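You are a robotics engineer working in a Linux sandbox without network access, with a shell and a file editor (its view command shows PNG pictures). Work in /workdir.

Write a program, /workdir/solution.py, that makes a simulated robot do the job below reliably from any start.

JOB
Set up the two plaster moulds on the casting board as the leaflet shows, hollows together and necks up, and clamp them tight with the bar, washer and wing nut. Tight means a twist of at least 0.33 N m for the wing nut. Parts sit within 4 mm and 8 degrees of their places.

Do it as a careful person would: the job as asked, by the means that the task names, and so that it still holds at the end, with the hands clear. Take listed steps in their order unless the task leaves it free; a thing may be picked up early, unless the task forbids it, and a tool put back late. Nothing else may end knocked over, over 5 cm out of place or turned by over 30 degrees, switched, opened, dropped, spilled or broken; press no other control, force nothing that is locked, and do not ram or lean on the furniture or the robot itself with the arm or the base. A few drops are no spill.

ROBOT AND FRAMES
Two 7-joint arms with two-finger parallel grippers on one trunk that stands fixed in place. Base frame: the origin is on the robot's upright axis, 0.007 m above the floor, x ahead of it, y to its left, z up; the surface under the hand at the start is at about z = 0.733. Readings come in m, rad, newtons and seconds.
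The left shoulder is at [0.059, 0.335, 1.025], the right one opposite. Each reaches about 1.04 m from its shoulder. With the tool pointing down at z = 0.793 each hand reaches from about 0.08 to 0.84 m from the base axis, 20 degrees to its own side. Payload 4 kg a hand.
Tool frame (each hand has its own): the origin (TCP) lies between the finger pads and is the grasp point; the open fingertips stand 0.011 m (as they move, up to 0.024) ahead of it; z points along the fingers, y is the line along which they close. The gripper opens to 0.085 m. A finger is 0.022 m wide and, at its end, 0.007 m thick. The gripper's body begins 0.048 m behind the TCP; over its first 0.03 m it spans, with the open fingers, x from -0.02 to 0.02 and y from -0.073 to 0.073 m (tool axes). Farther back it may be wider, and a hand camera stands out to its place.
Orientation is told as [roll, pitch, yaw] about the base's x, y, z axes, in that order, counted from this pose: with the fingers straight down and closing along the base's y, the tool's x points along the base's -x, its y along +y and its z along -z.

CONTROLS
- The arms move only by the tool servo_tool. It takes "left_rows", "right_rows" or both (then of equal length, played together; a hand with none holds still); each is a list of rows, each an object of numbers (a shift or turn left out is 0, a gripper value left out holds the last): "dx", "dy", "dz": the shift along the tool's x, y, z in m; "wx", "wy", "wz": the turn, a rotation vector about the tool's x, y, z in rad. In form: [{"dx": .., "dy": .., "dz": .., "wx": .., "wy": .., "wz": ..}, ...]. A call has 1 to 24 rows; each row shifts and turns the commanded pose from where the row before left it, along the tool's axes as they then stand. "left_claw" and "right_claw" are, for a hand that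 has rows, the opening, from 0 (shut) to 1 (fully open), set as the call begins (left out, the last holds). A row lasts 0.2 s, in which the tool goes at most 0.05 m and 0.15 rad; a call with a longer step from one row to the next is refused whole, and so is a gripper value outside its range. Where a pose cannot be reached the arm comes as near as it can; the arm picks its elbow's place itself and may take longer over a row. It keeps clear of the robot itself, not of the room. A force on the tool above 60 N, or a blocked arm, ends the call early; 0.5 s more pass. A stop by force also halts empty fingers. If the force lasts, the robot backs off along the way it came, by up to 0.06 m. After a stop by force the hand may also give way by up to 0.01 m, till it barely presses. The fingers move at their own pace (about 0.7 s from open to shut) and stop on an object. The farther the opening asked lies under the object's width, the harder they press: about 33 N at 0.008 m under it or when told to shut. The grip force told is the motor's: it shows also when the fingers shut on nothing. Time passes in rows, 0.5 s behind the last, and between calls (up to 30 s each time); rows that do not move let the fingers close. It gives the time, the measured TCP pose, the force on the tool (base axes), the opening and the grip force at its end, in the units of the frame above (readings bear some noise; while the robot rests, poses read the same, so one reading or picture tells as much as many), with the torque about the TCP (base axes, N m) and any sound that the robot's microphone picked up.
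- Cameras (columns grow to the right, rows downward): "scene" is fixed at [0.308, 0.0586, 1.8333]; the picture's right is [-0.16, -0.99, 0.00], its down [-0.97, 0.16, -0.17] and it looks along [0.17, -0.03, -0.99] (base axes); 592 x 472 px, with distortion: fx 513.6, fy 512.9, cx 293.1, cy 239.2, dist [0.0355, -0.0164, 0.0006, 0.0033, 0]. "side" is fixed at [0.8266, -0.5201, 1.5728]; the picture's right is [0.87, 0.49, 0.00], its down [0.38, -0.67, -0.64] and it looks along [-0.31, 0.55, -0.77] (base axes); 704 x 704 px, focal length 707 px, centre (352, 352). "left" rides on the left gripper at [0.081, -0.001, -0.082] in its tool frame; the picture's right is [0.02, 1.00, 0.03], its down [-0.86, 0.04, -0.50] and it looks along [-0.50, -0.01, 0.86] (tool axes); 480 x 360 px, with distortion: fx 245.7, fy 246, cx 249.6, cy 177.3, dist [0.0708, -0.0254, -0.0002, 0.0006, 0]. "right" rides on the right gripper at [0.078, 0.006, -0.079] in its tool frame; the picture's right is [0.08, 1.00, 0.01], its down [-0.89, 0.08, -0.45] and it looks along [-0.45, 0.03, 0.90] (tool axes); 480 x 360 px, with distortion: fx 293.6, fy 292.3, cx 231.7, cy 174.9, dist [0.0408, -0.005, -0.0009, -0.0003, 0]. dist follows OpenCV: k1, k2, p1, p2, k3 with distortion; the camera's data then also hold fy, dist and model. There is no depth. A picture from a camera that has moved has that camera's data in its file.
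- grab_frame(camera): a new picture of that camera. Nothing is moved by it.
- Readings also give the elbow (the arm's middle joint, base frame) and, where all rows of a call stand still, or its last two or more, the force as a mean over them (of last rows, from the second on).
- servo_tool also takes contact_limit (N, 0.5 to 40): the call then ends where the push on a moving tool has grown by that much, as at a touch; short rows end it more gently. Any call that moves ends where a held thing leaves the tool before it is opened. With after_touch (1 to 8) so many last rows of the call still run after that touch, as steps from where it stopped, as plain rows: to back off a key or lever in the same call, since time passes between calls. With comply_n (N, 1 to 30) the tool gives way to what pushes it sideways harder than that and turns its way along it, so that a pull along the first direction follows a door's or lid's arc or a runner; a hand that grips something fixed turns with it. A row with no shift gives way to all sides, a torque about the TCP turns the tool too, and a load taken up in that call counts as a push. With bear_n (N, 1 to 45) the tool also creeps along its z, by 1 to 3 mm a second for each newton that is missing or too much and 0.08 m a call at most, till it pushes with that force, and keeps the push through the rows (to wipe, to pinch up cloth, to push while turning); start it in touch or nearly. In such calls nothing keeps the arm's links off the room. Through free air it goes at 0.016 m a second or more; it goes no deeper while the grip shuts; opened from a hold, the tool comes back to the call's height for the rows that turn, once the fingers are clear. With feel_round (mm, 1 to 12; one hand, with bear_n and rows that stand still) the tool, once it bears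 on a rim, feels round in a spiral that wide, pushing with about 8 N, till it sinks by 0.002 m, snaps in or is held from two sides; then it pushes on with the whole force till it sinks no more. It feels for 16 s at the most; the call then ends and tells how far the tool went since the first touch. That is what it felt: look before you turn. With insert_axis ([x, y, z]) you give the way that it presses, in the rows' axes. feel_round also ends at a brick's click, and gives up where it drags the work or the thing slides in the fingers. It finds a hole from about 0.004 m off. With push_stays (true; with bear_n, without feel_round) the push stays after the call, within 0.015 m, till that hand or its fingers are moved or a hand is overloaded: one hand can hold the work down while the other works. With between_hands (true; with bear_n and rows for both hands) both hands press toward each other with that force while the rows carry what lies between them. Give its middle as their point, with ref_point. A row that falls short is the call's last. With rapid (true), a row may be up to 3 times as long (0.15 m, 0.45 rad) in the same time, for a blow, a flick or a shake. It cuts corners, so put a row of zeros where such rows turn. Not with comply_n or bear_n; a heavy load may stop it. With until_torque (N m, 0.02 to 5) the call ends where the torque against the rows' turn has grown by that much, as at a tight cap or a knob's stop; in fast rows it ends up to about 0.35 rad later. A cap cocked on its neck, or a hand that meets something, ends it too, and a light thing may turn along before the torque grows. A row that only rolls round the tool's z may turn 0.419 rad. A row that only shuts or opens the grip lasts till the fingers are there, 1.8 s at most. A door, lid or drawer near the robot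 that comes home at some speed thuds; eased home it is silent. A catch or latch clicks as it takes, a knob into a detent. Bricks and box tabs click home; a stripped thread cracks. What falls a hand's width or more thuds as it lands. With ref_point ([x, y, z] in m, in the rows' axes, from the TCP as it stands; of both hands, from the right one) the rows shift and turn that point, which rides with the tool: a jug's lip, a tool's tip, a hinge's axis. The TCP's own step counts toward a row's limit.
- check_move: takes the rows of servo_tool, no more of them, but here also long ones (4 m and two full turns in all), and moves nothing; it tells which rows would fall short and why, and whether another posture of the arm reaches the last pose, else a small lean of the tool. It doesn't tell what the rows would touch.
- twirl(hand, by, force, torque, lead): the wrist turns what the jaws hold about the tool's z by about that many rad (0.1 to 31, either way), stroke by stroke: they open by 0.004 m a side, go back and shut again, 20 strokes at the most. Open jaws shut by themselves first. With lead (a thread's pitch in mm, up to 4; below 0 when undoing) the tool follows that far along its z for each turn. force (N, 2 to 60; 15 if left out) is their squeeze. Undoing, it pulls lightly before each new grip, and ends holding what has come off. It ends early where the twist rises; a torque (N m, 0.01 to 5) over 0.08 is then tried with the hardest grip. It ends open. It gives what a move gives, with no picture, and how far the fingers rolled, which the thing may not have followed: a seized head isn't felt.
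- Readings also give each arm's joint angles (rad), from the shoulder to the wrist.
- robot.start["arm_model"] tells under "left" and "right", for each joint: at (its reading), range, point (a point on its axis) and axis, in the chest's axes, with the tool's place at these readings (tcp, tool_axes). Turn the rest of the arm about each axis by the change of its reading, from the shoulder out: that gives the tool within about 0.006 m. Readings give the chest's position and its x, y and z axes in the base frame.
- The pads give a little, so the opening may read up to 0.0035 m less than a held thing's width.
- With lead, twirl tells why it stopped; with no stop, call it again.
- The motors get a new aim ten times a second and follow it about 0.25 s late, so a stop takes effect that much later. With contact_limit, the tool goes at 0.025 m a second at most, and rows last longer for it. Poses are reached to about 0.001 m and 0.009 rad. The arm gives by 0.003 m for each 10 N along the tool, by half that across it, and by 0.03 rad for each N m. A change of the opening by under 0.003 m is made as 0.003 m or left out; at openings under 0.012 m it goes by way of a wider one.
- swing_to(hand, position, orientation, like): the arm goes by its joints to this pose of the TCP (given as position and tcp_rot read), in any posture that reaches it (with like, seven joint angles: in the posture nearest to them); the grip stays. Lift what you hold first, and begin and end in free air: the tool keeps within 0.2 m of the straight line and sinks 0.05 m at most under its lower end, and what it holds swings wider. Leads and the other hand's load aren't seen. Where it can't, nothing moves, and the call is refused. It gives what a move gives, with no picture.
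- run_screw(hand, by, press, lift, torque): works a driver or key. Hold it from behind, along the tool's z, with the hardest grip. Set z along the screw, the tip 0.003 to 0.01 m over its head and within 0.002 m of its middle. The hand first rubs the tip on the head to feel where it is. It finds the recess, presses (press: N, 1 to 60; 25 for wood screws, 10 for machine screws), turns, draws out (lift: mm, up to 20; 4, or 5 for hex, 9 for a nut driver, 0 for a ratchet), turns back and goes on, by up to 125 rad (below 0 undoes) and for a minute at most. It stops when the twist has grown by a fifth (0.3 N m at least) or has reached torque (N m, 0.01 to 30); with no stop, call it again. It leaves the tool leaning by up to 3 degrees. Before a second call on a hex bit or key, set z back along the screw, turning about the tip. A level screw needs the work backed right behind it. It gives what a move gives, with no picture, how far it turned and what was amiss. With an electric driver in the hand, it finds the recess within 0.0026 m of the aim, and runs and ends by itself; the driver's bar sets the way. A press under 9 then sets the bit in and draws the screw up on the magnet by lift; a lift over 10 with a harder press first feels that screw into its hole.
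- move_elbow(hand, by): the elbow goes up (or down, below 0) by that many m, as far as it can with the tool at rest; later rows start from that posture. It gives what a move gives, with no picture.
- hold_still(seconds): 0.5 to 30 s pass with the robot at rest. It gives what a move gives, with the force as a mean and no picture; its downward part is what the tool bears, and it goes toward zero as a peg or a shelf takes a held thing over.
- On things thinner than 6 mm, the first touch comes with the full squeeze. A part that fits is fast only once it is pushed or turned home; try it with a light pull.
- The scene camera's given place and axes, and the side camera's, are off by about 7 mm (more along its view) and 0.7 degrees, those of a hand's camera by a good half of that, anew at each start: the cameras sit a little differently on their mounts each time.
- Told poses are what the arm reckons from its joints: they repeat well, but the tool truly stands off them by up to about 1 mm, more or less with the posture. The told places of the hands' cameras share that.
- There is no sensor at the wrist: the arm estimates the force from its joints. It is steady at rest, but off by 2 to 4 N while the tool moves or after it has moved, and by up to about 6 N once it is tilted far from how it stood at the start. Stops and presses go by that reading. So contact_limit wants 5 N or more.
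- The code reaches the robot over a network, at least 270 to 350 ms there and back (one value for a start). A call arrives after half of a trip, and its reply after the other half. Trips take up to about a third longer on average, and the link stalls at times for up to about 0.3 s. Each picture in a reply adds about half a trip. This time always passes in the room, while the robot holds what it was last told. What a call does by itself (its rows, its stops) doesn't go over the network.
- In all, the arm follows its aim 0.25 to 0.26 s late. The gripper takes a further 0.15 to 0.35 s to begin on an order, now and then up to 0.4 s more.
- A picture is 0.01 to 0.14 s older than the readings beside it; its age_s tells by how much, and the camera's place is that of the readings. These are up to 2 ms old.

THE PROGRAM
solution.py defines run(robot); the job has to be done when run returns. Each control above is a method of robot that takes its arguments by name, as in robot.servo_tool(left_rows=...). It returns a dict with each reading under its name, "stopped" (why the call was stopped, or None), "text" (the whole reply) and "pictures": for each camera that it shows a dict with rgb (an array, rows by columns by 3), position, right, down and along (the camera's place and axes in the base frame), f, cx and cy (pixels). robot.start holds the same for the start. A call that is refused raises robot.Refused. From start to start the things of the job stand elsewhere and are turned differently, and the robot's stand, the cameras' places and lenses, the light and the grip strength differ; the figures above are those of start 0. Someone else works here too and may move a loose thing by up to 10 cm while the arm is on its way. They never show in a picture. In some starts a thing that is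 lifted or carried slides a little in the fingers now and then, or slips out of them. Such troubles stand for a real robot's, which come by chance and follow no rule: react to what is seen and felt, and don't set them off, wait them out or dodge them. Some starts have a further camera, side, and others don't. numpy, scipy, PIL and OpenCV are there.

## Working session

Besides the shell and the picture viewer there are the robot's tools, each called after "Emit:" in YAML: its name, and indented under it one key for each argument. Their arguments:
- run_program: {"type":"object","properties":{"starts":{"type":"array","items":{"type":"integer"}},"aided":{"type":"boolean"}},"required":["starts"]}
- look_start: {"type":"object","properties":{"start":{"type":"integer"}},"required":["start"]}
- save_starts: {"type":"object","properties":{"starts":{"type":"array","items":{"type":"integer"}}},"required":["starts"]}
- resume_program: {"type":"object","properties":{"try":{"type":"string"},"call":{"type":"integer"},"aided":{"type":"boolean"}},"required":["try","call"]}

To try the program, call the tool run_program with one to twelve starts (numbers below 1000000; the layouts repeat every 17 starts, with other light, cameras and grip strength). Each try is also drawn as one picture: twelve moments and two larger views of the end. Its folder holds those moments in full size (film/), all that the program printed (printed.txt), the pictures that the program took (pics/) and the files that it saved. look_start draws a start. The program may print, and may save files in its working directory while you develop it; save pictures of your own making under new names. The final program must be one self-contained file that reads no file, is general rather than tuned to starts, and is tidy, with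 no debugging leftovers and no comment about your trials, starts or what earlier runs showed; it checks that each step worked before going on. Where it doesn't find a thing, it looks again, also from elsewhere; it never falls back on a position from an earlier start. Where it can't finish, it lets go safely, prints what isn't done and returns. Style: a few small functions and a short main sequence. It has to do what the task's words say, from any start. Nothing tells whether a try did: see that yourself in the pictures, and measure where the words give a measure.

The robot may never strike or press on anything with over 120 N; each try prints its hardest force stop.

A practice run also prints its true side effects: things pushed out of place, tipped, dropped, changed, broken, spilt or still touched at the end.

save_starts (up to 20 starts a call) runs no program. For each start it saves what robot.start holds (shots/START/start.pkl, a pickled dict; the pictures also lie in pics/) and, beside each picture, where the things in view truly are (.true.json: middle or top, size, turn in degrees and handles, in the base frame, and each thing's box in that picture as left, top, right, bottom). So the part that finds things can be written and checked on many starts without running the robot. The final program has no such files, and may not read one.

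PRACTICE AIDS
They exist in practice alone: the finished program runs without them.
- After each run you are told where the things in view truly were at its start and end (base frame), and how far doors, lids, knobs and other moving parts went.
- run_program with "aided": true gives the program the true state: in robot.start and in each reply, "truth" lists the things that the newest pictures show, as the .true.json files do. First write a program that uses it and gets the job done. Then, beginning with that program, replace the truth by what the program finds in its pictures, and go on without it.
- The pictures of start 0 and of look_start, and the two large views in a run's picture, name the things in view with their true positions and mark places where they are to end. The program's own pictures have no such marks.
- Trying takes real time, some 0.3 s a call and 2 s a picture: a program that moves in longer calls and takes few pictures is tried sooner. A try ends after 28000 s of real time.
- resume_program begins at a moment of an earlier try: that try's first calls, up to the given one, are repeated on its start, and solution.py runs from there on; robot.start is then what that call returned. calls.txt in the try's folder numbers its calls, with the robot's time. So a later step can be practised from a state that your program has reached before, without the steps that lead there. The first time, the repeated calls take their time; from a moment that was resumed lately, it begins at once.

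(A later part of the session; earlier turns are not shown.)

```bash
cd /workdir && cat src/d_view.py src/e_search.py
```

```text
# ---------------------------------------------------------------- fitting shapes to pictures

class View:
    """One picture of a hand's camera, with the camera's pose and the hand that shows in it."""

    def __init__(self, picture, arm):
        self.rgb = np.asarray(picture["rgb"])
        self.told = shift(*picture["position"])
        axes = np.column_stack([picture["right"], picture["down"], picture["along"]])
        self.told[:3, :3] = Rotation.from_matrix(axes).as_matrix()
        self.arm, self.pose = arm, self.told @ arm.correction
        self.focal = np.array([picture["f"], picture.get("fy", picture["f"])])
        self.centre = np.array([picture["cx"], picture["cy"]]) - 0.5
        self.dist = np.array(picture.get("dist", np.zeros(5)), float)
        self.tone = cv2.GaussianBlur(np.log(self.rgb.astype(np.float32) + 30), (0, 0), 0.7)
        self.tool, self.maps = arm.pose, {}
        self.near = [(hand_boxes(arm.opening, 2.5 * MM)[:7], arm.pose)]     # the hand and what it holds
        coarse = np.mgrid[:self.rgb.shape[1]:8, :self.rgb.shape[0]:8].T
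        self.free = np.float32(~self.covered(self.pose[:3, 3] + self.rays(coarse))).reshape(coarse.shape[:2])

    def pixels(self, points):
        """Where points given in the camera's frame show."""
        flat = points[..., :2] / np.maximum(points[..., 2:], 1e-3)
        flat = np.clip(flat, -1.5, 1.5)
        x, y = flat[..., 0], flat[..., 1]
        k1, k2, p1, p2 = self.dist[:4]
        r = x * x + y * y
        gain = 1 + k1 * r + k2 * r * r
        bent = [x * gain + 2 * p1 * x * y + p2 * (r + 2 * x * x), y * gain + p1 * (r + 2 * y * y) + 2 * p2 * x * y]
        return np.stack(bent, -1) * self.focal + self.centre

    def project(self, points):
        return self.pixels(apply(inv(self.pose), points))

    def rays(self, pixels):
        flat = (np.array(pixels, float).reshape(-1, 1, 2) - self.centre) / self.focal
        flat = cv2.undistortPoints(flat, np.eye(3), self.dist)[:, 0]
        return np.column_stack([flat, np.ones(len(flat))]) @ self.pose[:3, :3].T

    def inside(self, pixels, margin=3):
        return np.all((pixels > margin) & (pixels < np.array(self.rgb.shape[1::-1]) - 1 - margin), axis=-1)

    def offside(self, point):
        """How far a point shows from the picture's clearest part, above the fingers."""
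        return norm(self.project(point) / self.rgb.shape[1::-1] - [0.5, 0.3])

    def covered(self, points, others=()):
        eye = self.pose[:3, 3]
        return np.any([hidden(apply(inv(pose), eye), apply(inv(pose), points), boxes)
                       for boxes, pose in [*self.near, *((t.shape.boxes, t.pose) for t in others)]], 0)

    def shows(self, shape, pose, others=()):
        """The share of a shape that is in the picture and not behind other things."""
        probes = apply(pose, shape.edges[::len(shape.edges) // 40, 0])
        inside = self.inside(self.project(probes))
        return np.mean(inside & ~self.covered(probes, others)) if inside.any() else 0.0

    def sample(self, pixels, image=None):
        pixels = pixels.astype(np.float32)
        return cv2.remap(self.tone if image is None else image, pixels[..., 0], pixels[..., 1], cv2.INTER_LINEAR,
                         borderMode=cv2.BORDER_REPLICATE)


def hand_boxes(opening, margin=0.0):
    """Fingertips, finger links, palm, wrist and camera, as boxes in the tool frame."""
    half, tip = opening / 2 / MM, tip_ahead(opening) / MM
    finger = [[[-11, half, tip - 38], [11, half + 8, tip]],
              [[-8, half + 6, tip - 38], [8, half + 14, tip - 10]],
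              [[-14, half + 2, tip - 62], [14, half + 27, tip - 36]]]
    mirrored = [[[a[0], -b[1], a[2]], [b[0], -a[1], b[2]]] for a, b in finger]
    body = [[[-20, -73, -110], [20, 73, -48]], [[-40, -45, -330], [40, 45, -72]],
            [[30, -22, -125], [103, 22, -72]], [[30, -50, -190], [85, 50, -125]], [[-75, -75, -385], [75, 75, -250]]]
    return np.array(finger + mirrored + body, float) * MM + np.array([[-margin], [margin]])


def tip_ahead(opening):
    """How far the fingertips stand ahead of the TCP."""
    return np.sqrt(0.057 ** 2 - (opening / 2 - 0.005) ** 2) - 0.0325


def hidden(eye, points, boxes):
    """Which points lie behind one of the boxes, seen from the eye."""
    def behind(points, boxes):
        rays = np.ascontiguousarray((points - eye + 1e-12).T)[:, None]
        a, b = np.ascontiguousarray((boxes + [[0.1 * MM], [-0.1 * MM]] - eye).transpose(1, 2, 0))[..., None] / rays
        enter, leave = np.minimum(a, b).max(0), np.maximum(a, b).min(0)
        return ((enter < leave) & (enter < 1) & (leave > 0)).any(0)

    result = behind(points, np.array([[boxes[:, 0].min(0, initial=1), boxes[:, 1].max(0, initial=-1)]]))
    result[result.copy()] = behind(points[result], boxes)
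    return result


def facing_edges(shape, eye, every=1):
    """The edge points of a shape, with their directions, that show from an eye in its own frame."""
    edges, smooth = shape.edges[::every], shape.smooth[::every]
    facing = np.einsum("nkj,nj->nk", edges[:, 2:], eye - edges[:, 0]) > 0
    edges = edges[np.where(smooth, facing[:, 0] != facing[:, 1], facing.any(1))]
    return edges[~hidden(eye, edges[:, 0], shape.boxes), :2]


def visible_edges(view, shape, pose, others=()):
    """The edge points that the view shows, with their pixels and normals."""
    edges = facing_edges(shape, apply(inv(pose), view.pose[:3, 3]))
    points = apply(pose, [edges[:, 0], edges[:, 0] + 0.1 * MM * edges[:, 1]])
    pixels, ahead = view.project(points)
    keep = view.inside(pixels) & (~view.covered(points[0], others) | (shape.name == "fingers"))
    return edges[keep, 0], pixels[keep], unit(ahead - pixels)[keep, ::-1] * [1, -1]


def edge_strength(view, pixels, normals, reach):
    """The picture's contrast across each edge, at every half pixel from -reach to reach."""
    steps = np.arange(-reach - 0.5, reach + 0.75, 0.5)
    line = pixels[:, None] + normals[:, None] * steps[:, None]
    along = (normals[:, ::-1] * [1, -1])[:, None]
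    tone = sum(view.sample(line + k * along) for k in (-1, 0, 1)) / 3
    return norm(tone[:, 2:] - tone[:, :-2])


def match_edges(view, shape, pose, others, reach):
    """For each visible edge point: the point, the nearest clear edge in the picture, its normal, a weight."""
    points, pixels, normals = visible_edges(view, shape, pose, others)
    if not len(points):
        return points, pixels, normals, np.zeros(0)
    strength = edge_strength(view, pixels, normals, reach)
    left, middle, right = strength[:, :-2], strength[:, 1:-1], strength[:, 2:]
    steps = np.arange(-reach + 0.5, reach - 0.25, 0.5)
    peaks = middle * (middle >= left) * (middle > right)
    best = (np.arange(len(points)), np.argmax(peaks / (peaks + 0.2) * np.exp(-(steps / reach) ** 2), 1))
    bend = np.minimum(left[best] - 2 * middle[best] + right[best], -1e-6)
    offset = steps[best[1]] + np.clip(0.25 * (left[best] - right[best]) / bend, -0.25, 0.25)
    return points, pixels + normals * offset[:, None], normals, np.clip((peaks[best] - 0.02) / 0.12, 0, 1)


def fit(sightings, place, spread, reaches=(8, 5, 3, 2, 2), start=None):
    """Finds the numbers x that lay the shapes' edges on those in the pictures.

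    A sighting is (view, shape, things that may hide it); place(x) gives each sighting's pose, and spread how far
    each number is expected to lie from zero. Returns x and the share of the edges that was found.
    """
    spread = np.array(spread, float)
    x = np.zeros(len(spread)) if start is None else np.array(start, float)

    def misses(x):
        return [np.sum((view.project(apply(pose, points)) - found) * normals, 1)
                for (view, _, _), pose, (points, found, normals, _) in zip(sightings, place(x), matches)]

    for reach in reaches:
        matches = [match_edges(view, shape, pose, others, reach)
                   for (view, shape, others), pose in zip(sightings, place(x))]
        clear = np.concatenate([match[3] for match in matches])
        miss = np.concatenate(misses(x))
        slopes = np.column_stack([(np.concatenate(misses(x + step)) - miss) / 1e-3 for step in np.diag(spread) * 1e-3])
        change = np.zeros(len(x))
        for width in (reach, reach / 2, reach / 4, reach / 4):
            weighted = slopes.T * (clear / (1 + ((miss + slopes @ change) / width) ** 2) ** 2)
            change = -np.linalg.solve(weighted @ slopes + np.eye(len(x)), weighted @ miss + x / spread)
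        x += change * spread
    return x, np.sum(np.sqrt(clear) * np.exp(-np.concatenate(misses(x)) ** 2)) / max(len(clear), 30)


# ---------------------------------------------------------------- searching pictures

LIKELY = {"wood": 0.55, "white": 0.48, "steel": 0.46, "dark": 0.3}      # the likeness from which a thing counts as seen
CERTAIN = 0.66
FOUND = 0.3         # the share of its edges from which a fitted thing counts as seen
ROUGH_TABLE = 0.735


def stuff_map(view, stuff):
    """How much each pixel looks like that material, from 0 to 1, judged against the dark table."""
    if not view.maps:
        rgb = cv2.GaussianBlur(view.rgb.astype(np.float32) + 4, (0, 0), 0.8)
        low, high = np.percentile(rgb.mean(2), [20, 45])
        rgb /= rgb[(rgb.mean(2) >= low) & (rgb.mean(2) <= high)].mean(0)
        wood = np.clip((rgb[..., 0] / rgb[..., 2] - 1.2) / 0.2, 0, 1)
        dark = np.clip((1.75 - rgb.mean(2)) / 0.45, 0, 1)
        contrast = cv2.morphologyEx(view.tone.mean(2), cv2.MORPH_GRADIENT, np.ones((3, 3)))
        view.maps = {"wood": wood, "white": (1 - dark) * (1 - wood), "dark": dark * (1 - wood), "steel": 1 - wood,
                     "busy": np.clip(contrast / 0.2, 0, 1) ** 2}
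    return view.maps[stuff]


def direction_maps(tone):
    """How clearly an edge lies near each cell, for eight directions of its normal."""
    du, dv = (cv2.Sobel(tone, cv2.CV_32F, *order, scale=1 / 8) for order in ((1, 0), (0, 1)))
    across = np.array([np.sum((du * np.cos(a) + dv * np.sin(a)) ** 2, 2) for a in np.arange(8) * np.pi / 8])
    along = np.roll(across, 4, 0)
    maps = np.maximum(across - 2 * along, 0) / (across + along + 0.025 ** 2)
    return [(one + cv2.dilate(one, np.ones((3, 3)))) / 2 for one in maps]


def tile_layers(view, stuff, centre, cell, half, others):
    """The view on a level grid: edges by direction, the material, the background, what shows at all, and pits."""
    def grid(fine):
        ticks = ((np.arange((2 * half + 1) * fine) + 0.5) / fine - half - 0.5) * cell
        return centre + np.stack([*np.meshgrid(ticks, ticks), np.zeros((len(ticks),) * 2)], -1)

    eye, points, size = view.pose[:3, 3], grid(1).reshape(-1, 3), (2 * half + 1,) * 2
    pixels = view.project(grid(int(np.clip(np.ceil(cell * view.focal[0] / norm(centre - eye)), 1, 4))))
    tone, material, dark = (cv2.resize(view.sample(pixels, image), size, interpolation=cv2.INTER_AREA)
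                            for image in (view.tone, stuff_map(view, stuff), stuff_map(view, "dark")))
    shown = (view.inside(view.project(points)) & ~view.covered(points, others)).reshape(size)
    known = view.covered(2 * points - eye, others).reshape(size)
    pit = np.clip((cv2.blur(tone, (half | 1,) * 2) - tone).mean(2) / 0.15 - 0.5, 0, 1)
    return np.array([*direction_maps(tone), material, np.maximum(dark, 0.7 * known), shown, pit], np.float32) * shown


def tile_marks(eye, shape, pose, centre, cell):
    """The layers and cells in which a shape's edges, its material and its background should show."""
    def flat(points):
        return eye + (points - eye) * (centre[2] - eye[2]) / np.minimum(points[:, 2:] - eye[2], -MM)

    own_eye = apply(inv(pose), eye)
    edges = facing_edges(shape, own_eye, every=len(shape.edges) // 260 + 1)
    points = flat(apply(pose, edges[:, 0]))
    normals = np.cross(UP, unit(flat(apply(pose, edges[:, 0] + 0.1 * MM * edges[:, 1])) - points))
    flanks = np.concatenate([(points + normals * side * shape.size.max())[::2] for side in (-0.06, 0.06)])
    inner = hidden(own_eye, apply(inv(pose), 2 * flanks - eye), shape.boxes)
    directions = np.round(np.arctan2(normals[:, 1], normals[:, 0]) / np.pi * 8).astype(int) % 8
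    pits = (11, flat(apply(pose, shape.pits))) if len(shape.pits) and pose[2, 2] > 0.9 else (10, points[::8])
    return [(layer, np.round((spots - centre)[:, :2].T / cell).astype(int))
            for layer, spots in ((directions, points), (8, flanks[inner]), (9, flanks[~inner]), pits)]


def clearest(views, shape, pose, others):
    """Up to three views that show the place best."""
    ranked = sorted(views, key=lambda view: view.offside(pose[:3, 3]))
    return list(itertools.islice((view for view in ranked if view.shows(shape, pose, others) > 0.3), 3))


def tile_scores(views, shape, poses, centre, cell, cells, others):
    """From 0 to 1, how well the clearest views bear out each pose, shifted by up to so many cells."""
    margin = int(0.75 * norm(shape.size) / cell)
    found, shown = np.zeros((2, len(poses), 4, 2 * cells + 1, 2 * cells + 1), np.float32)
    needed = np.ones((len(poses), 4, 1, 1))
    for view in clearest(views, shape, poses[0], others):
        layers = tile_layers(view, shape.stuff, centre, cell, cells + margin, others)
        windows = np.lib.stride_tricks.sliding_window_view(layers, found.shape[2:], axis=(1, 2))
        for i, pose in enumerate(poses):
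            for k, (layer, spots) in enumerate(tile_marks(view.pose[:3, 3], shape, pose, centre, cell)):
                u, v = np.clip(spots + margin, 0, 2 * margin)
                found[i, k] += windows[layer, v, u].sum(0)
                shown[i, k] += windows[10, v, u].sum(0)
                needed[i, k] = 0.7 * len(u) + 0.1
    return np.prod(np.minimum(found / np.maximum(shown, needed) * np.reshape([1, 1.4, 1.1, 2], (4, 1, 1)), 1), 1)


def middle_of(shape, pose):
    """The point over a shape's middle at the height of most edges that show from above."""
    middle = shape.middle(pose)
    return np.append(middle[:2], np.median(apply(pose, facing_edges(shape, apply(inv(pose), middle + UP))[:, 0])[:, 2]))


def looks_like(views, stuff, points):
    """How far the views show that material at an array of points, from -1 to 1; 0 where none shows the point."""
    total = count = 0
    for view in views:
        pixels = view.project(points)
        shown = view.inside(pixels) * view.sample(pixels / 8, view.free)
        total, count = total + shown * (2 * view.sample(pixels, stuff_map(view, stuff)) - 1), count + shown
    return total / np.maximum(count, 1)


def likely_spots(views, shape, height, others, most):
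    """The places, clear of the other things, where something of the shape's size and material stands out."""
    cell, small = 4 * MM, shape.stuff in ("dark", "steel")
    grid = np.mgrid[0.17:0.92:cell, -0.7:0.7:cell, :1].T[0] + UP * height
    total, count = np.zeros((2, *grid.shape[:2]), np.float32)
    for view in views:
        pixels = view.project(grid)
        shown = view.inside(pixels)
        shown[shown.copy()] = ~view.covered(2 * grid[shown] - view.pose[:3, 3], others)
        shown = cv2.erode(np.float32(shown), np.ones((3, 3)))
        total += shown * view.sample(pixels, stuff_map(view, "busy" if small else shape.stuff))
        count += shown
    width = np.median(shape.size) / 3 / cell
    near, around = (cv2.GaussianBlur(total, (0, 0), w) / (cv2.GaussianBlur(count, (0, 0), w) + doubt)
                    for w, doubt in ((width, 0.5), (2.5 * width, 0.01)))
    likely = near - around
    peaks = (likely == cv2.dilate(likely, np.ones((int(4 * width) | 1,) * 2))) & (likely > (0.02 if small else 0.08))
    return grid[peaks][np.argsort(-likely[peaks])[:most]]


def search(views, shape, rest, spot, others=()):
    """The likeliest poses near a spot of a shape that rests so, turned any way."""
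    cell, cells, middle = max(shape.size.max() / 40, 1.2 * MM), 12, middle_of(shape, rest)
    period = shape.period if abs(rest[2, 2]) > 0.99 else 2 * np.pi
    centre = np.append(spot[:2], middle[2])
    poses = [level(*centre, yaw) @ shift(*-middle) @ rest for yaw in np.arange(0, period or 0.1, np.pi / 20)]
    scores = tile_scores(views, shape, poses, centre, cell, cells, others)
    by_yaw = scores.max((1, 2))
    tops = (by_yaw >= np.maximum(np.roll(by_yaw, 1), np.roll(by_yaw, -1))) & (by_yaw > max(0.85 * by_yaw.max(), 0.15))
    return [shift(*(np.array(cv2.minMaxLoc(scores[k])[3]) - cells) * cell) @ poses[k]
            for k in sorted(np.flatnonzero(tops), key=lambda k: -by_yaw[k])[:4]]


def twin(shape, pose, like):
    """Of the poses in which the shape looks the same as in this one, the nearest to like."""
    spin = yaw_of(inv(pose) @ like)
    return pose @ turn(z=np.round(spin / shape.period) * shape.period if shape.period else spin)


def apart(shape, pose, other):
    """About how far the points of a shape move between two poses."""
    swung = norm(rotvec(inv(twin(shape, pose, other)) @ other)) * shape.size[:2].max() / 2
    return norm(shape.middle(pose) - shape.middle(other)) + swung


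def likeness(views, shape, pose, others=()):
    """From 0 to 1, how well the views bear out that the shape lies there."""
    return tile_scores(views, shape, [pose], middle_of(shape, pose), max(shape.size.max() / 80, MM), 0, others).max()


def settle(views, shape, pose, others=(), rise=0.5 * MM, reaches=(5, 3, 2, 2)):
    """Refines a pose on the table; returns the thing with its likeness, and the share of its edges that was found."""
    def place(x):
        return [shift(*(pose[:3, 3] + x[:3])) @ turn(z=x[3]) @ shift(*-pose[:3, 3]) @ pose] * 3

    sightings = [(view, shape, others) for view in clearest(views, shape, pose, others)]
    if not sightings:
        return Thing(shape, pose), 0.0
    x, share = fit(sightings, place, [0.01, 0.01, rise, 0.2 if shape.period or pose[2, 2] < 0.9 else 1e-4], reaches)
    return Thing(shape, place(x)[0], likeness(views, shape, place(x)[0], others)), share


def resting(shape, rest, height):
    """The pose in which a shape, turned so, lies at that height with its middle over the origin."""
    return shift(*-shape.middle(rest)[:2], height - apply(rest, shape.edges[:, 0])[:, 2].min()) @ rest


def overlap(thing, other):
    """Whether much of the thing lies inside the other one's outer bounds."""
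    points = apply(inv(other.pose) @ thing.pose, thing.shape.edges[::4, 0])
    low, high = other.shape.boxes[:, 0].min(0), other.shape.boxes[:, 1].max(0)
    return np.all((points > low - [0, 0, 0.02]) & (points < high + [0, 0, 0.02]), 1).mean() > 0.1


def guesses(views, shape, rest, spots, others, **options):
    """Things of that shape, resting so near the spots, that the views may show, each with its likeness."""
    poses = [pose for spot in spots for pose in search(views, shape, rest, spot, others)]
    return [settle(views, shape, pose, others, **options)[0] for pose in poses]


def likeliest(things):
    return max(things, key=lambda thing: thing.score, default=None)


def find_things(views, wanted, table, others):
    """Finds as many of the wanted shapes on the table as the views show, the plainest first."""
    found, wanted = [], list(wanted)
    for stuff, any_rest in itertools.product(LIKELY, (False, True)):
        enough = LIKELY[stuff] if any_rest else CERTAIN
        count, known, tried = sum(shape.stuff == stuff for shape in wanted), others + found, []
        for shape in (shape for shape in dict.fromkeys(wanted) if shape.stuff == stuff and (any_rest or count > 1)):
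            for rest in (resting(shape, rest, table) for rest in shape.rests[:None if any_rest else 1]):
                spots = likely_spots(views, shape, middle_of(shape, rest)[2], known, count + 7)
                tried += guesses(views, shape, rest, spots, known)
        for thing in sorted(tried, key=lambda thing: -thing.score):
            if thing.score > enough and thing.shape in wanted and not any(overlap(thing, t) for t in others + found):
                found.append(thing)
                wanted.remove(thing.shape)
    return found


def find_leaflet(views, leaflet, table):
    """Tries poses of the leaflet for bare table just outside its outline and none inside."""
    outline = leaflet.edges[::5]
    inward = unit(np.cross(outline[:, 1], [0.89, 0, -0.45]))
    random, best = np.random.default_rng(0), np.array([0.7, 0.0, 0.0])
    for spread, count, gap in (([0.35, 0.5, 0.7], 20000, 0.04), ([0.05, 0.12, 0.2], 4000, 0.015),
                               ([0.02, 0.03, 0.05], 2000, 0.005)):
        x, y, yaw = (best + random.uniform(-1, 1, (count, 3)) * spread).T[..., None]
        score = 0
        for weight, depth in ((0.4, -gap), (-0.3, gap), (-0.3, 0.08)):
            a, b, c = (outline[:, 0] + depth * inward).T
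            points = [x + a * np.cos(yaw) - b * np.sin(yaw), y + a * np.sin(yaw) + b * np.cos(yaw), table + c + 0 * x]
            score = score + weight * looks_like(views, "dark", np.stack(points, -1)).mean(1)
        best = np.hstack([x, y, yaw])[np.argmax(score)]
    return Thing(leaflet, level(best[0], best[1], table, best[2])) if score.max() > 0.4 else None


def find_board(views, shape):
    """The board, roughly, while the table's height and the cameras' exact places aren't known yet."""
    spots = likely_spots(views, shape, ROUGH_TABLE + 0.02, (), 5)
    best = likeliest(thing for height in (ROUGH_TABLE - 0.012, ROUGH_TABLE + 0.012)
                     for thing in guesses(views, shape, shift(z=height), spots, (), rise=0.02, reaches=(8, 6, 4, 3)))
    return best if best and best.score > 0.25 else None


def calibrate(views, arms, board, pose):
    """Fits the cameras' places on the hands to the board and the open fingers.

    Returns the board's pose, its size against the drawing, and the share of edges that was found.
    """
    def place(x):
        for arm, six in zip(arms, x[5:17].reshape(2, 6)):
            arm.correction = nudge(six)
        for view, slack in zip(views, x[17:].reshape(-1, 3)):
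            view.pose = shift(*slack) @ view.told @ view.arm.correction
        tools = [shift(*slack) @ view.tool for view, slack in zip(views, x[17:].reshape(-1, 3))]
        return [pose @ level(*x[:4]) @ np.diag([1 + x[4]] * 3 + [1])] * len(views) + tools

    sightings = [(view, shape, ()) for shape in (board, finger_shape()) for view in views]
    spread = [0.01, 0.01, 0.015, 0.1, 0.07] + ([3 * MM] * 3 + [0.006] * 3) * 2 + [0.15 * MM] * 3 * len(views)
    x, _ = fit(sightings[:len(views)], place, spread, (14, 10, 8, 6, 4, 3, 2))
    x, share = fit(sightings, place, spread, (12, 8, 6, 4, 3, 2, 2), start=x)
    place(x)
    return pose @ level(*x[:4]), 1 + x[4], share


def track(views, group, others):
    """Refits things that move as one on the level; returns the share of their edges that was found."""
    root, poses = group[0].pose, [thing.pose for thing in group]
    sightings = [(view, thing.shape, [t for t in others if t is not thing]) for view in views for thing in group]

    def place(x):
        return [root @ level(*x) @ inv(root) @ pose for pose in poses] * len(views)

    x, share = fit(sightings, place, [3 * MM, 3 * MM, 0.05 * MM, 0.03], (6, 4, 3, 2, 2))
    if share > FOUND:
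        for thing, pose in zip(group, place(x)):
            thing.pose = pose
    return share


def held_pose(view, shape, grasp):
    """Refits the tool's pose on a held shape, which may have slid or swung between the pads."""
    def place(x):
        return [view.tool @ shift(z=0.01) @ nudge(x) @ shift(z=-0.01) @ inv(grasp)]

    best, spread = (0.0, None), [5 * MM, 0.2 * MM, 5 * MM, 0.004, 0.1, 0.004]
    for pitch, across, out in itertools.product((0, -0.15, 0.15), (0, -5 * MM, 5 * MM), (0, 4 * MM, 8 * MM, -4 * MM)):
        x, share = fit([(view, shape, ())], place, spread, (8, 6, 4, 3, 2, 2), [across, 0, out, 0, pitch, 0])
        best = max(best, (share, x), key=lambda pair: pair[0])
        if share > 0.6:
            break
    log("   held", shape.name, "share %.2f" % best[0], best[1] * 1000)  # DEV
    return inv(place(best[1])[0]) @ view.tool if best[0] > FOUND else None
```

```bash
cd /workdir && cat src/f_arm.py src/g_plan.py
```

```text
# ---------------------------------------------------------------- the arms

DOWN = np.diag([-1.0, 1.0, -1.0, 1.0])
UPPER_ARM, FOREARM, HAND = 0.4208, 0.3143, 0.3095
WIDE_OPEN = 0.085


class Stuck(Exception):
    """The job can't go on."""


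class Dropped(Exception):
    """The held thing has left the fingers."""


class Arm:
    def __init__(self, robot, name):
        self.robot, self.name = robot, name
        self.side = 1 if name == "left" else -1
        self.shoulder = np.add(robot.start["chest position"], robot.start["arm_model"][name]["point"][1])
        self.correction = np.eye(4)     # how its camera sits against the told place
        self.holding = 0.0              # the width of what it holds
        self.read(robot.start)

    def read(self, reply):
        """Takes in a reply's readings; the commanded pose is taken to be the measured one."""
        self.pose = shift(*reply[self.name + "_position"])
        self.pose[:3, :3] = Rotation.from_euler("xyz", reply[self.name + "_tcp_rot"]).as_matrix() @ DOWN[:3, :3]
        self.aim = self.pose.copy()
        self.opening = reply[self.name + "_opening"]
        self.joints = reply[self.name + "_joint angles"]
        self.twist = reply[self.name + "_ft_torque"][2]
        self.reply = reply
        if self.opening < self.holding - 8 * MM:
            self.holding = 0.0
            raise Dropped

    def call(self, control, **arguments):
        self.read(getattr(self.robot, control)(hand=self.name, **arguments))

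    def posture(self, poses):
        """The joint angles, with the elbow up, for a tool pose or an array of them."""
        wrist = poses[..., :3, 3] - HAND * poses[..., :3, 2] - self.shoulder
        span, way = np.minimum(norm(wrist), UPPER_ARM + FOREARM - 1e-6)[..., None], unit(wrist)
        along = np.minimum((UPPER_ARM ** 2 - FOREARM ** 2 + span ** 2) / (2 * span), UPPER_ARM)
        upper = along * way + np.sqrt(UPPER_ARM ** 2 - along ** 2) * unit(UP - way * way[..., 2:])
        fore, upper, elbow_axis = unit(span * way - upper), unit(upper), unit(np.cross(UP, way))
        wrist_axis = np.cross(fore, poses[..., :3, 2])
        x, y, z = (dot(fore, poses[..., :3, k]) for k in range(3))
        return np.array([-self.side * np.arctan2(way[..., 1], way[..., 0]),
                         np.arctan2(dot(upper, np.cross(elbow_axis, UP)), upper[..., 2]),
                         0 * x, np.arccos(np.clip(dot(upper, fore), -1, 1)),
                         self.side * np.arctan2(dot(np.cross(elbow_axis, wrist_axis), fore), dot(elbow_axis, wrist_axis)),
                         np.arccos(np.clip(z, -1, 1)), -self.side * np.arctan2(y, x)])

    def strain(self, poses):
        """A cost for how near tool poses bring the joints to their limits; infinite out of reach."""
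        swivel, _, _, elbow, twist, bend, roll = np.abs(self.posture(poses))
        cost = np.maximum(0.75 - elbow, 0) + np.maximum(elbow - 2.3, 0) + 2 * np.maximum(roll - 2.75, 0)
        within = (swivel < 2) & (elbow > 0.48) & (elbow < 2.45) & (twist < 2.6) & (bend > 0.25) & (bend < 1.9)
        return np.where(within, cost, np.inf)

    def leaned(self, pose):
        """The pose, tilted about the TCP as little as brings it within reach."""
        axis = unit(np.cross(UP, pose[:3, 3] - self.shoulder)) @ pose[:3, :3]
        tilted = (pose @ turn(*(axis * angle)) for angle in sorted(np.linspace(-0.7, 0.7, 57), key=abs))
        return next((other for other in tilted if self.strain(other) < np.inf), pose)

    def swing(self, goal):
        """Goes to the goal by the joints, ending with the elbow up; failing that, in a straight line."""
        angles = Rotation.from_matrix((goal @ DOWN)[:3, :3]).as_euler("xyz")
        try:
            self.call("swing_to", position=goal[:3, 3].tolist(), orientation=angles.tolist(),
                      like=np.clip(self.posture(goal), -2.9, 2.9).tolist())
        except self.robot.Refused:
            self.move(goal)

    def move(self, goal, step=0.03, swing=0.12, opening=None, **options):
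        """Moves in a straight line; tells whether it got there without a stop."""
        way, spin = goal[:3, 3] - self.aim[:3, 3], rotvec(inv(self.aim) @ goal)
        count = int(max(norm(way) / step, norm(spin) / swing)) + 1
        poses = [shift(*(way * t)) @ self.aim @ turn(*(spin * t)) for t in np.linspace(0, 1, count + 1)]
        steps = [inv(a) @ b for a, b in zip(poses, poses[1:])]
        if not self.play([[*step[:3, 3], *rotvec(step)] for step in steps], opening, **options):
            return False
        miss = inv(self.pose) @ goal
        arrived = norm(miss[:3, 3]) < 3 * MM and norm(rotvec(miss)) < 0.03
        if arrived:
            self.aim = self.pose @ nudge(0.5 * np.concatenate([miss[:3, 3], rotvec(miss)]))
        return arrived

    def play(self, steps, opening=None, **options):
        """Plays rows of shifts and turns in the tool's axes; tells whether they ran without a stop."""
        rows = [dict(zip(("dx", "dy", "dz", "wx", "wy", "wz"), map(float, step))) for step in steps]
        if opening is not None:
            options[self.name + "_claw"] = float(np.clip(opening / WIDE_OPEN, 0, 1))
        for first in range(0, len(rows), 24):
            self.read(self.robot.servo_tool(**{self.name + "_rows": rows[first:first + 24]}, **options))
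            if self.reply["stopped"]:
                return False
        return True

    def roll(self, angle, rows, **options):
        return self.play([[0, 0, 0, 0, 0, angle / rows]] * rows, **options)

    def creep(self, goal, step=0.02, force=7):
        """Moves slowly, and stops at a touch."""
        return self.move(goal, step, contact_limit=force)

    def feel_table(self, width):
        """Touches the table with the open fingertips, and rises so far that they will shut just clear of it."""
        self.creep(shift(z=-0.015) @ self.aim, step=1.2 * MM, force=6)
        growth = (tip_ahead(width) - tip_ahead(self.opening)) * -self.pose[2, 2]
        self.move(shift(z=growth + MM) @ self.pose)

    def grip(self, width):
        """Shuts on a thing of that width; tells whether it is there."""
        self.play([np.zeros(6)], width - 0.012)
        self.holding = width if abs(self.opening + MM - width) < 3.5 * MM else 0.0
        return self.holding > 0

    def release(self, opening):
        self.holding = 0.0
        self.play([np.zeros(6)], opening)

    def look(self):
        return View(self.robot.grab_frame(camera=self.name)["pictures"][self.name], self)


# ---------------------------------------------------------------- choosing grasps

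class Relief:
    """The height of what stands at each spot of the table, a little widened."""
    CELL = 2 * MM

    def __init__(self, things, table):
        self.table, self.heights = table, np.full((900, 600), table, np.float32)
        boxes = [box for thing in things for box in apply(thing.pose, corners(thing.shape.boxes))]
        for box in sorted(boxes, key=lambda box: box[:, 2].max()):
            cv2.fillConvexPoly(self.heights, cv2.convexHull(self.cells(box)), box[:, 2].max())
        self.heights[:, :int(0.16 / self.CELL)] = 0.89      # the robot's own chest
        self.heights = cv2.dilate(self.heights, np.ones((3, 3)))

    def cells(self, points):
        return np.clip(np.round(points[..., :2] / self.CELL) + [0, 450], 0, [599, 899]).astype(np.int32)

    def at(self, points, values=None):
        column, row = self.cells(points).T
        return (self.heights if values is None else values)[row, column]

    def admits(self, tool, width, gap):
        """Whether the hand can come down to there, with that gap beside a thing of that width."""
        points = apply(tool, hand_points(width, gap))
        return np.all(points[:, 2] > self.at(points) + 0.8 * MM)

    def room(self, area):
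        """How far each spot lies from anything that stands and from the rim of the area."""
        inside = cv2.fillConvexPoly(np.zeros(self.heights.shape, np.uint8), cv2.convexHull(self.cells(area)), 1)
        return cv2.distanceTransform(inside * (self.heights < self.table + MM), cv2.DIST_L2, 5) * self.CELL


@functools.cache
def hand_points(width, gap):
    """Points all over the hand as it shuts from the gap to the width, with a margin behind the fingertips."""
    opening = min(width + 2 * gap, WIDE_OPEN + 0.01)
    points = []
    for low, high in [*hand_boxes(width)[:6], *hand_boxes(opening)[:6], *hand_boxes(width, 5 * MM)[6:]]:
        counts = np.ceil((high - low) / (9 * MM)).astype(int)
        grid = np.array(list(itertools.product(*(np.linspace(0, 1, count + 1) for count in counts))))
        points.append(low + (high - low) * grid[((grid == 0) | (grid == 1)).any(1)])
    return np.concatenate(points)


@functools.cache
def grasps_of(shape):
    """Tool poses on the shape from all sides and at several depths, with their widths and costs."""
    grasps = []
    for yaw, (width, height, bite), cost in shape.pinches:
        depths = [(shift(aside, 0, bite - back - tip_ahead(width)), cost + 30 * back + 10 * abs(aside))
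                  for back in np.arange(0, bite + 1.2 * MM, 1.2 * MM) for aside in (0, -5 * MM, 5 * MM)]
        for flip, pitch in itertools.product((0, np.pi), np.radians(np.arange(0, 360, 5))):
            approach = level(0, 0, height, yaw + flip) @ turn(y=pitch) @ DOWN
            if apply(inv(approach @ depths[0][0]), shape.edges[:, 0])[:, 2].min() > -0.044:
                grasps += [(approach @ depth, width, price) for depth, price in depths]
    return tuple(map(np.array, zip(*grasps)))


def effort(arm, tools, widths, table):
    """The cost of each tool pose: infinite where the fingers don't close level, or the hand meets the table."""
    sideways, across, down = tools[:, 2, :3].T
    tilt = np.arccos(np.clip(-down, -1, 1))
    lowest = np.min([tip_ahead(widths) * down - 0.011 * abs(sideways),
                     -0.067 * down - 0.045 * sideways, -0.067 * down + 0.108 * sideways], 0)
    fine = (abs(across) < 0.15) & (tilt < 1.25) & (tools[:, 2, 3] + lowest > table + 0.8 * MM)
    cost = np.full(len(tools), np.inf)
    cost[fine] = arm.strain(tools[fine]) + 0.3 * tilt[fine] + 0.5 * tilt[fine] ** 2
    return cost


@dataclasses.dataclass
class Move:
    """One carry: which arm takes which thing, how, and where to."""
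    cost: float
    arm: Arm
    thing: Thing
    grasp: np.ndarray       # the tool's pose in the thing's frame
    width: float
    gap: float              # between each open finger and the thing
    goal: np.ndarray
    seat: object = None


def cheapest(moves):
    return min((move for move in moves if move), key=lambda move: move.cost, default=None)


def best_move(arms, relief, thing, goals, onward=lambda goal: 0.0):
    """The cheapest way to carry a thing to one of the goals, each a cost and a pose, or None.

    onward(goal) is the cost of going on from there.
    """
    grasps, widths, costs = grasps_of(thing.shape)
    best, bound = None, np.inf

    @functools.cache
    def gap(k):
        return next((gap for gap in (9 * MM, 4 * MM) if relief.admits(thing.pose @ grasps[k], widths[k], 1.3 * gap)), 0)

    for arm in arms:
        taking = costs + effort(arm, thing.pose @ grasps, widths, relief.table)
        for price, goal in goals:
            usable, later = np.flatnonzero(taking + price < bound), None
            totals = taking[usable] + price + effort(arm, goal @ grasps[usable], widths[usable], relief.table)
            for total, k in sorted(zip(totals[totals < bound], usable[totals < bound])):
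                if total + (later or 0) >= bound:
                    break
                if not gap(k):
                    taking[k] = np.inf
                elif relief.admits(goal @ grasps[k], widths[k], 6 * MM):
                    later = onward(goal) if later is None else later
                    total += later + 0.3 * (gap(k) < 5 * MM)
                    if total < bound:
                        best, bound = Move(total, arm, thing, grasps[k], widths[k], gap(k), goal), total
    return best


def free_places(relief, area, shape, rests):
    """Poses in which the shape can be let go on free parts of the table, each with a cost."""
    room = relief.room(area)
    left, places = np.minimum(room, 0.1), []
    for _ in range(14):
        column, row = cv2.minMaxLoc(left + room / 100)[3]
        cv2.circle(left, (column, row), 40, -1, -1)
        for rest, yaw in itertools.product(rests, np.arange(12) * np.pi / 6):
            pose = level(column * relief.CELL, (row - 450) * relief.CELL, 0, yaw) @ resting(shape, rest, relief.table)
            around = relief.at(apply(pose, shape.edges[::3, 0]), room).min()
            if around > 0.012:
                places.append((8 * max(0.07 - around, 0), pose))
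    return sorted(places, key=lambda place: place[0])
```

```bash
cd /workdir && cat src/h_bench.py src/i_work.py
```

```text
# ---------------------------------------------------------------- what stands where

@dataclasses.dataclass(eq=False)
class Seat:
    """Where a part belongs: a pose on the first of a group of things that move as one."""
    shape: Shape
    group: list
    offset: np.ndarray
    mouth: float            # how far above the seat the part meets what guides it
    joins: list             # the group that the part belongs to once it is seated
    part: Thing = None

    def pose(self):
        return self.group[0].pose @ self.offset

    def goals(self):
        """The poses in which the part may sit."""
        count = 16 if self.shape.size[0] < 0.03 else round(2 * np.pi / self.shape.period)
        return [(0.0, self.pose() @ turn(z=2 * np.pi * k / count)) for k in range(count)]


class Bench:
    """The arms, and what is known of the things on the table."""

    def __init__(self, robot):
        self.arms = [Arm(robot, "left"), Arm(robot, "right")]
        self.table, self.steps, self.area = ROUGH_TABLE, [], None
        self.standing, self.loose = [], []      # things that stay where they are, and parts still to be fetched
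        self.views = []                         # pictures since anything was last moved
        self.random = np.random.default_rng(0)

    def things(self, but=None):
        return [thing for thing in self.standing + self.loose if thing is not but]

    def relief(self, but=None):
        return Relief(self.things(but), self.table)

    def open_seats(self):
        return [seat for step in self.steps for seat in step if not seat.part]

    def missing(self):
        shapes = [seat.shape for seat in self.open_seats()]
        for thing in self.loose:
            shapes.remove(thing.shape)
        return shapes

    def travel(self, arm, tool, load=None):
        """Rises, and swings to a pose over the tool pose, with the hand and its load above all on the way."""
        for other in self.arms:
            if other is not arm and other.pose[1, 3] * other.side < 0.57:
                self.park(other)
        self.cross(arm, tool, load)

    def cross(self, arm, tool, load=None):
        ends = [complex(*(pose[:2, 3] - arm.shoulder[:2])) for pose in (arm.pose, tool)]
        arc = np.geomspace(*ends, 30)[:, None] + np.outer([0.04, 0.08, 0.12], np.exp(1j * np.arange(19) / 3)).ravel()
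        below = self.relief().at(np.stack([arc.real, arc.imag], -1) + arm.shoulder[:2]).max()
        points = hand_points(WIDE_OPEN / 2, 0)
        if load:
            points = np.concatenate([points, apply(inv(load.grasp), load.thing.shape.edges[:, 0])])
        clear = max(below, self.table + (self.standing[0].shape.size[2] if self.standing else 0.26)) + 0.03
        start, end = (shift(z=max(clear - apply(pose, points)[:, 2].min(), 0)) @ pose for pose in (arm.pose, tool))
        if start[2, 3] > arm.pose[2, 3] + 0.06:
            arm.move(shift(z=0.03) @ arm.aim, step=0.015)
        if start[2, 3] > arm.pose[2, 3] + 5 * MM:
            arm.move(arm.leaned(start))
        arm.swing(arm.leaned(end))

    def park(self, arm):
        self.cross(arm, level(0.3, 0.58 * arm.side, self.table + 0.31, -arm.side * np.pi / 2) @ DOWN)

    def look_from(self, arm, tool):
        self.travel(arm, tool)
        if arm.opening < WIDE_OPEN - MM:
            arm.release(WIDE_OPEN)
        self.views.append(arm.look())
        return self.views[-1]

    def survey(self, scatter=0.0):
        """Takes pictures of the whole table; with scatter, from other places than before."""
        for arm in self.arms:
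            for x, y in ((0.38, 0.52), (0.4, 0.15), (0.58, 0.22), (0.6, 0.52)):
                spot = [x, y * arm.side, self.table + 0.315, -arm.side * np.pi / 2]
                spot += scatter * self.random.uniform(-1, 1, 4) * [0.06, 0.1, 0, 1.2]
                self.look_from(arm, level(*spot) @ DOWN)

    def find_missing(self):
        found = find_things(self.views, self.missing(), self.table, self.things())
        log_found(found)  # DEV
        self.loose += found

    def seek(self):
        """Looks for the parts whose places aren't known, from more and more places."""
        for attempt in range(4):
            if attempt and self.missing():
                self.survey(scatter=1.0)
            if self.missing():
                self.find_missing()
        if self.missing():
            raise Stuck(f"a {self.missing()[0].name} is nowhere to be seen")

    def sits(self, view, part, turning=0.08):
        """Whether the view shows a part where it is meant to be."""
        spread = [2 * MM, 2 * MM, 0.3 * MM, 0.02, 0.02, turning if part.shape.period else 1e-4]
        x, share = fit([(view, part.shape, self.things(but=part))], lambda x: [part.pose @ nudge(x)], spread)
        log_seated(self, view, part, x, share)  # DEV
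        return share > FOUND and norm(x[:3]) < 3.5 * MM and norm(x[3:5]) < 0.08 and abs(x[5]) < turning

    def review(self, view, wanted):
        """Refits the loose things in a new view; forgets those that have gone, and looks for them in it."""
        self.views.append(view)
        for thing in list(self.loose):
            shape, others = thing.shape, self.things(but=thing)
            near = norm(thing.middle() - wanted.middle()) < 0.22
            if near and view.shows(shape, thing.pose, others) > (0.5 if thing is wanted else 0.9):
                best, share = settle([view], shape, thing.pose, others, reaches=(7, 5, 3, 2, 2))
                STATE["scores"] = best.score, share  # DEV
                best.score = max(best.score, share - 0.1)
                if best.score < CERTAIN:
                    best = likeliest([best, *guesses([view], shape, thing.pose, [thing.middle()], others)])
                log_review(thing, best, thing is wanted, view)  # DEV
                if best.score < 0.85 * LIKELY[shape.stuff]:
                    self.loose.remove(thing)
                    self.views = [view]
                elif thing is wanted or apart(shape, thing.pose, best.pose) > 5 * MM and best.score > CERTAIN:
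                    thing.pose, thing.score = twin(shape, best.pose, thing.pose), best.score
        if self.missing():
            self.find_missing()


def leaflet_steps(board, scale):
    """The seats of all parts, step by step as the leaflet shows them."""
    foot, half, collar, bar, washer, nut = shapes = [
        foot_shape(), half_shape(), collar_shape(), bar_shape(), washer_shape(), nut_shape()]
    for shape in shapes:
        shape.rescale(scale)

    def seat(shape, group, x, z, mouth, yaw=0.0, joins=None):
        offset = level(x * scale * MM, 0, z * scale * MM, yaw)
        return Seat(shape, group, offset, mouth * scale * MM, group if joins is None else joins)

    base, moulds = [board], ([], [])
    return [[seat(foot, base, x, 19.4, 7.2, joins=mould) for x, mould in zip((-66, 66), moulds)],
            [seat(half, mould, 19.1, 15.6, 9.4) for mould in moulds],
            [seat(half, mould, -19.1, 15.6, 9.4, np.pi) for mould in moulds],
            [seat(collar, mould, 0, 91.3, 9.6) for mould in moulds],
            [seat(bar, base, 0, 135.7, 39.9, joins=[])],
            [seat(washer, base, 0, 149.6, 26, joins=[])],
            [seat(nut, base, 0, 166.3, 9.3, joins=[])]]


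def take_stock(bench):
    """Finds the board and the leaflet, calibrates the cameras on the board, and then finds the parts."""
    for attempt in range(3):
        bench.standing = []
        bench.survey(scatter=min(attempt, 1))
        board = find_board(bench.views, board_shape())
        leaflet = board and find_leaflet(bench.views, leaflet_shape(), board.pose[2, 3])
        if not leaflet:
            continue
        bench.table, bench.standing = board.pose[2, 3], [board, leaflet]
        views = [view for view in bench.views if view.shows(board.shape, board.pose) > 0.6]
        for arm, (spin, tilt) in itertools.product(bench.arms[::-1], ((1.1, 0.2), (np.pi, 0.0), (5.2, 0.2))):
            yaw = np.arctan2(*(board.middle() - arm.shoulder)[1::-1]) + spin * arm.side
            views.append(bench.look_from(arm, level(*(board.pose[:3, 3] + 0.24 * UP), yaw) @ turn(y=tilt) @ DOWN))
        board.pose, scale, share = calibrate(views, bench.arms, board.shape, board.pose)
        log("calibrated", board.pose[:3, 3] * 1000, scale, share)  # DEV
        for view in bench.views:
            view.pose = view.told @ view.arm.correction
        if share > 0.5:
            board.shape.rescale(scale)
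            bench.table, bench.steps = board.pose[2, 3], leaflet_steps(board, scale)
            bench.standing[1] = find_leaflet(bench.views, leaflet.shape, bench.table) or leaflet
            bench.seek()
            bench.area = np.concatenate([apply(t.pose, corners(t.shape.boxes)[0]) for t in bench.things()])
            return
    raise Stuck("the casting board or the leaflet is nowhere to be seen")


# ---------------------------------------------------------------- carrying parts

def direct_move(bench, relief, thing, seats):
    """The cheapest move of a thing straight into one of the seats."""
    moves = [(best_move(bench.arms, relief, thing, seat.goals()), seat) for seat in seats if thing.pose[2, 2] > 0.9]
    return cheapest(dataclasses.replace(move, seat=seat) for move, seat in moves if move and move.cost < 2)


def side_move(bench, thing, seats, away_from=None):
    """The cheapest move that sets a thing down on the table, if it can be so that it can go on into a seat."""
    shape, relief = thing.shape, bench.relief(but=thing)
    rests = [np.eye(4)]
    if thing.pose[2, 2] < 0.9:
        rests += [rest @ turn(z=k * shape.period) for rest in shape.rests[1:] for k in range(1 + (shape.period < 4))]
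        rests += [turn(y=lean) for lean in (-0.35, 0.35) if shape.stuff == "steel"]

    def onward(goal):
        if away_from:
            return 20 * max(0.25 - norm(goal[:3, 3] - away_from.middle()), 0)
        if goal[2, 2] < 0.9:
            return 6 - 2 * goal[2, 2] + bench.random.uniform(0, 0.3)
        move = direct_move(bench, relief, Thing(shape, level(*goal[:2, 3], bench.table, yaw_of(goal))), seats)
        return move.cost if move else 3.0

    return best_move(bench.arms, relief, thing, free_places(relief, bench.area, shape, rests), onward)


def next_move(bench, seats):
    """A move into one of the seats, else one that brings a part nearer to that, else one that clears the way."""
    parts = [thing for thing in bench.loose if thing.shape is seats[0].shape]
    neighbours = sorted(bench.loose, key=lambda thing: norm(thing.middle() - parts[0].middle()))[1:3]
    move = (cheapest(direct_move(bench, bench.relief(but=part), part, seats) for part in parts)
            or cheapest(side_move(bench, part, seats) for part in parts)
            or next(filter(None, (side_move(bench, thing, [], away_from=parts[0]) for thing in neighbours)), None))
    if not move:
        raise Stuck(f"no hand can get at the {seats[0].shape.name}")
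    log_move(move)  # DEV
    return move


def pick(bench, move):
    """Takes the thing, looking again on the way down; tells whether it is in the hand."""
    arm, thing, planned = move.arm, move.thing, move.thing.pose

    def still_there():
        bench.review(arm.look(), thing)
        return (not bench.missing() and thing in bench.loose and apart(thing.shape, planned, thing.pose) < 8 * MM
                and bench.relief(but=thing).admits(shift(z=MM) @ thing.pose @ move.grasp, move.width, move.gap / 2))

    bench.travel(arm, planned @ move.grasp)
    if not still_there():
        return False
    hover = shift(z=max(0.06, bench.table + 0.12 - (planned @ move.grasp)[2, 3]))
    arm.move(arm.leaned(hover @ thing.pose @ move.grasp), opening=move.width + 2 * move.gap)
    if not (still_there() and lower(arm, thing.pose @ move.grasp) and still_there()):
        return False
    arm.creep(thing.pose @ move.grasp)
    if thing.middle()[2] < bench.table + 0.01 and thing.shape.stuff != "wood":
        arm.feel_table(move.width)
    if not arm.grip(move.width):
        arm.release(move.width + 2 * move.gap)
        return False
    bench.loose.remove(thing)
    bench.views = []
    return True


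def lower(arm, tool):
    """Creeps to a pose, going on once after a stop, as the force reading may be off."""
    return arm.creep(tool) or arm.creep(tool, step=3 * MM)


def look_holding(move):
    """Takes a picture and refits the held thing's pose in the hand from it."""
    view = move.arm.look()
    grasp = held_pose(view, move.thing.shape, move.grasp)
    move.grasp = move.grasp if grasp is None else grasp
    log_held(view, move)  # DEV
    view.near.append((move.thing.shape.boxes + [[-2 * MM], [2 * MM]], view.tool @ inv(move.grasp)))
    return view


def set_down(bench, move, place):
    """Sets the held thing on the table and looks how it lies."""
    arm = move.arm
    bench.travel(arm, place @ move.grasp, move)
    look_holding(move)
    if lower(arm, shift(z=8 * MM) @ place @ move.grasp):
        arm.creep(place @ move.grasp, step=2 * MM)
    arm.release(move.width + 0.012)
    arm.move(arm.leaned(shift(z=0.07) @ arm.pose), step=0.015)
    bench.views = [arm.look()]


def approach(bench, move):
    """Brings the held part just over the mouth of its seat; returns its goal, as the pictures show it."""
    arm, seat = move.arm, move.seat
    spin, views = inv(seat.pose()) @ move.goal, []
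    aside = 4 * MM if seat.shape.period > 4 else 0.0        # a half comes down clear of its mate
    bench.travel(arm, move.goal @ move.grasp @ shift(-0.03, 0.055), move)
    for _ in range(2):
        views.append(look_holding(move))
        share = track(views, seat.group, bench.things())
        log_track(views[-1], seat, share, bench)  # DEV
        move.goal = seat.pose() @ spin
        if arm.pose[2, 3] > (move.goal @ move.grasp)[2, 3] + seat.mouth + 0.015:
            tool = move.goal @ shift(aside, 0, seat.mouth + 8 * MM) @ move.grasp
            arm.move(arm.leaned(shift(z=arm.pose[2, 3] - tool[2, 3]) @ tool), step=0.02)
            lower(arm, tool)
    arm.creep(move.goal @ shift(aside / 4, 0, seat.mouth + 2 * MM) @ move.grasp)


def height_over_seat(move):
    return (move.arm.pose @ inv(move.grasp))[2, 3] - move.goal[2, 3]


def insert(bench, move):
    """Lowers the held part into its seat; tells whether it went all the way."""
    for _ in range(3):
        approach(bench, move)
        for force in (7, 11):
            move.arm.creep(shift(z=-2.5 * MM) @ move.goal @ move.grasp, step=2 * MM, force=force)
            log("   over seat %.1f" % (height_over_seat(move) * 1000), move.arm.reply["stopped"])  # DEV
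            if height_over_seat(move) < 2 * MM:
                return True
    return False


def let_go(bench, move):
    """Lets go of a seated part, and looks whether it sits as it should."""
    arm, seat, shape = move.arm, move.seat, move.thing.shape
    arm.release(move.width + 0.012)
    arm.move(arm.leaned(shift(z=0.05) @ arm.pose), step=0.015)
    bench.views = [arm.look()]
    part = Thing(shape, twin(shape, move.goal, seat.pose()))
    if bench.sits(bench.views[0], part):
        seat.part = part
        seat.joins.append(part)
        bench.standing.append(part)


def carry(bench, move):
    """Makes one move. A part that won't go into its seat is put back, to be taken anew."""
    try:
        if not pick(bench, move):
            return
        if not move.seat:
            set_down(bench, move, move.goal)
        elif insert(bench, move):
            let_go(bench, move)
        else:
            set_down(bench, move, move.thing.pose)
    except Dropped:
        log("DROPPED")  # DEV
        bench.views = [move.arm.look()]


def assemble(bench):
    """Fills the seats in the leaflet's order."""
    for attempt in itertools.count():
        checkpoint(bench)  # DEV
        seats = next(filter(None, ([seat for seat in step if not seat.part] for step in bench.steps)), None)
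        if not seats:
            return
        if attempt == 30:
            raise Stuck(f"a {seats[0].shape.name} won't go into its place")
        bench.seek()
        carry(bench, next_move(bench, seats))


# ---------------------------------------------------------------- the wing nut

TIGHT = 0.6         # N m: the 0.33 asked for, and as much again as the arm's reckoning of the twist may be off
BEARING = 24        # N: the push on the nut that keeps the board from turning along
WING_LAG = 0.48     # rad: how far the pads slip round the hub before their edges drive the wings


def roll_left(tool, end):
    return (yaw_of(inv(tool) @ end) + 0.5) % (2 * np.pi) - 0.5


def stroke(arm, hub, end):
    """Turns the nut on till the hand is at the end pose or the nut is tight; returns the twist that it took."""
    idle = arm.twist
    if not arm.grip(hub):
        raise Stuck("the fingers don't shut on the wing nut's hub")
    checked = not arm.roll(roll_left(arm.pose, end), 24, bear_n=BEARING, until_torque=0.5)
    for _ in range(45):
        if not checked and (roll_left(arm.pose, end) < 0.05 or arm.twist - idle > TIGHT + 0.1):
            break
        checked = not arm.roll(0.1, 4, bear_n=BEARING)
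    loaded = arm.twist
    arm.release(0.06)
    twist = loaded - arm.twist
    arm.play([[0, 0, -0.02, 0, 0, 0]])      # the push has left the commanded pose deeper than the tool
    return twist


def tighten(bench):
    """Screws the nut down half a turn at a time, held by its hub with the wings between the fingers."""
    washer, nut = (step[0].part for step in bench.steps[-2:])
    hub = 0.95 * nut.shape.size[0]
    tool = nut.pose @ level(0, 0, tip_ahead(hub) - 1.5 * MM, np.pi / 2) @ DOWN
    arm = min(bench.arms, key=lambda arm: norm(tool[:3, 3] - arm.shoulder))
    end = tool @ turn(z=np.pi / 2 - arm.side * arm.posture(tool)[6])
    angle = 1 + (roll_left(tool, end) - 1) % np.pi
    bench.travel(arm, end @ turn(z=-angle))
    for _ in range(24):
        arm.move(end @ turn(z=-angle), step=0.01, opening=0.06)
        twist = stroke(arm, hub, end)
        log_nut(arm, twist)  # DEV
        if twist > TIGHT:
            break
        angle = roll_left(arm.pose, end)
        if angle < 1:
            angle += np.pi
            arm.roll(-np.pi, 8)
    else:
        raise Stuck("the wing nut doesn't get tight")
    arm.move(shift(z=0.04) @ arm.pose)
    nut.pose = level(*apply(washer.pose, washer.shape.size * UP), yaw_of(arm.pose) + np.pi / 2 + WING_LAG)
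    if not bench.sits(arm.look(), nut, turning=0.3):
        raise Stuck("the wing nut is tight, but doesn't show down on the washer")


def run(robot):
    bench = Bench(robot)
    try:
        take_stock(bench)
        assemble(bench)
        tighten(bench)
        print("Done: both moulds are set up and clamped tight.")
    except Stuck as reason:
        print(f"Not done: {reason}.")
    for arm in bench.arms:
        bench.park(arm)
```

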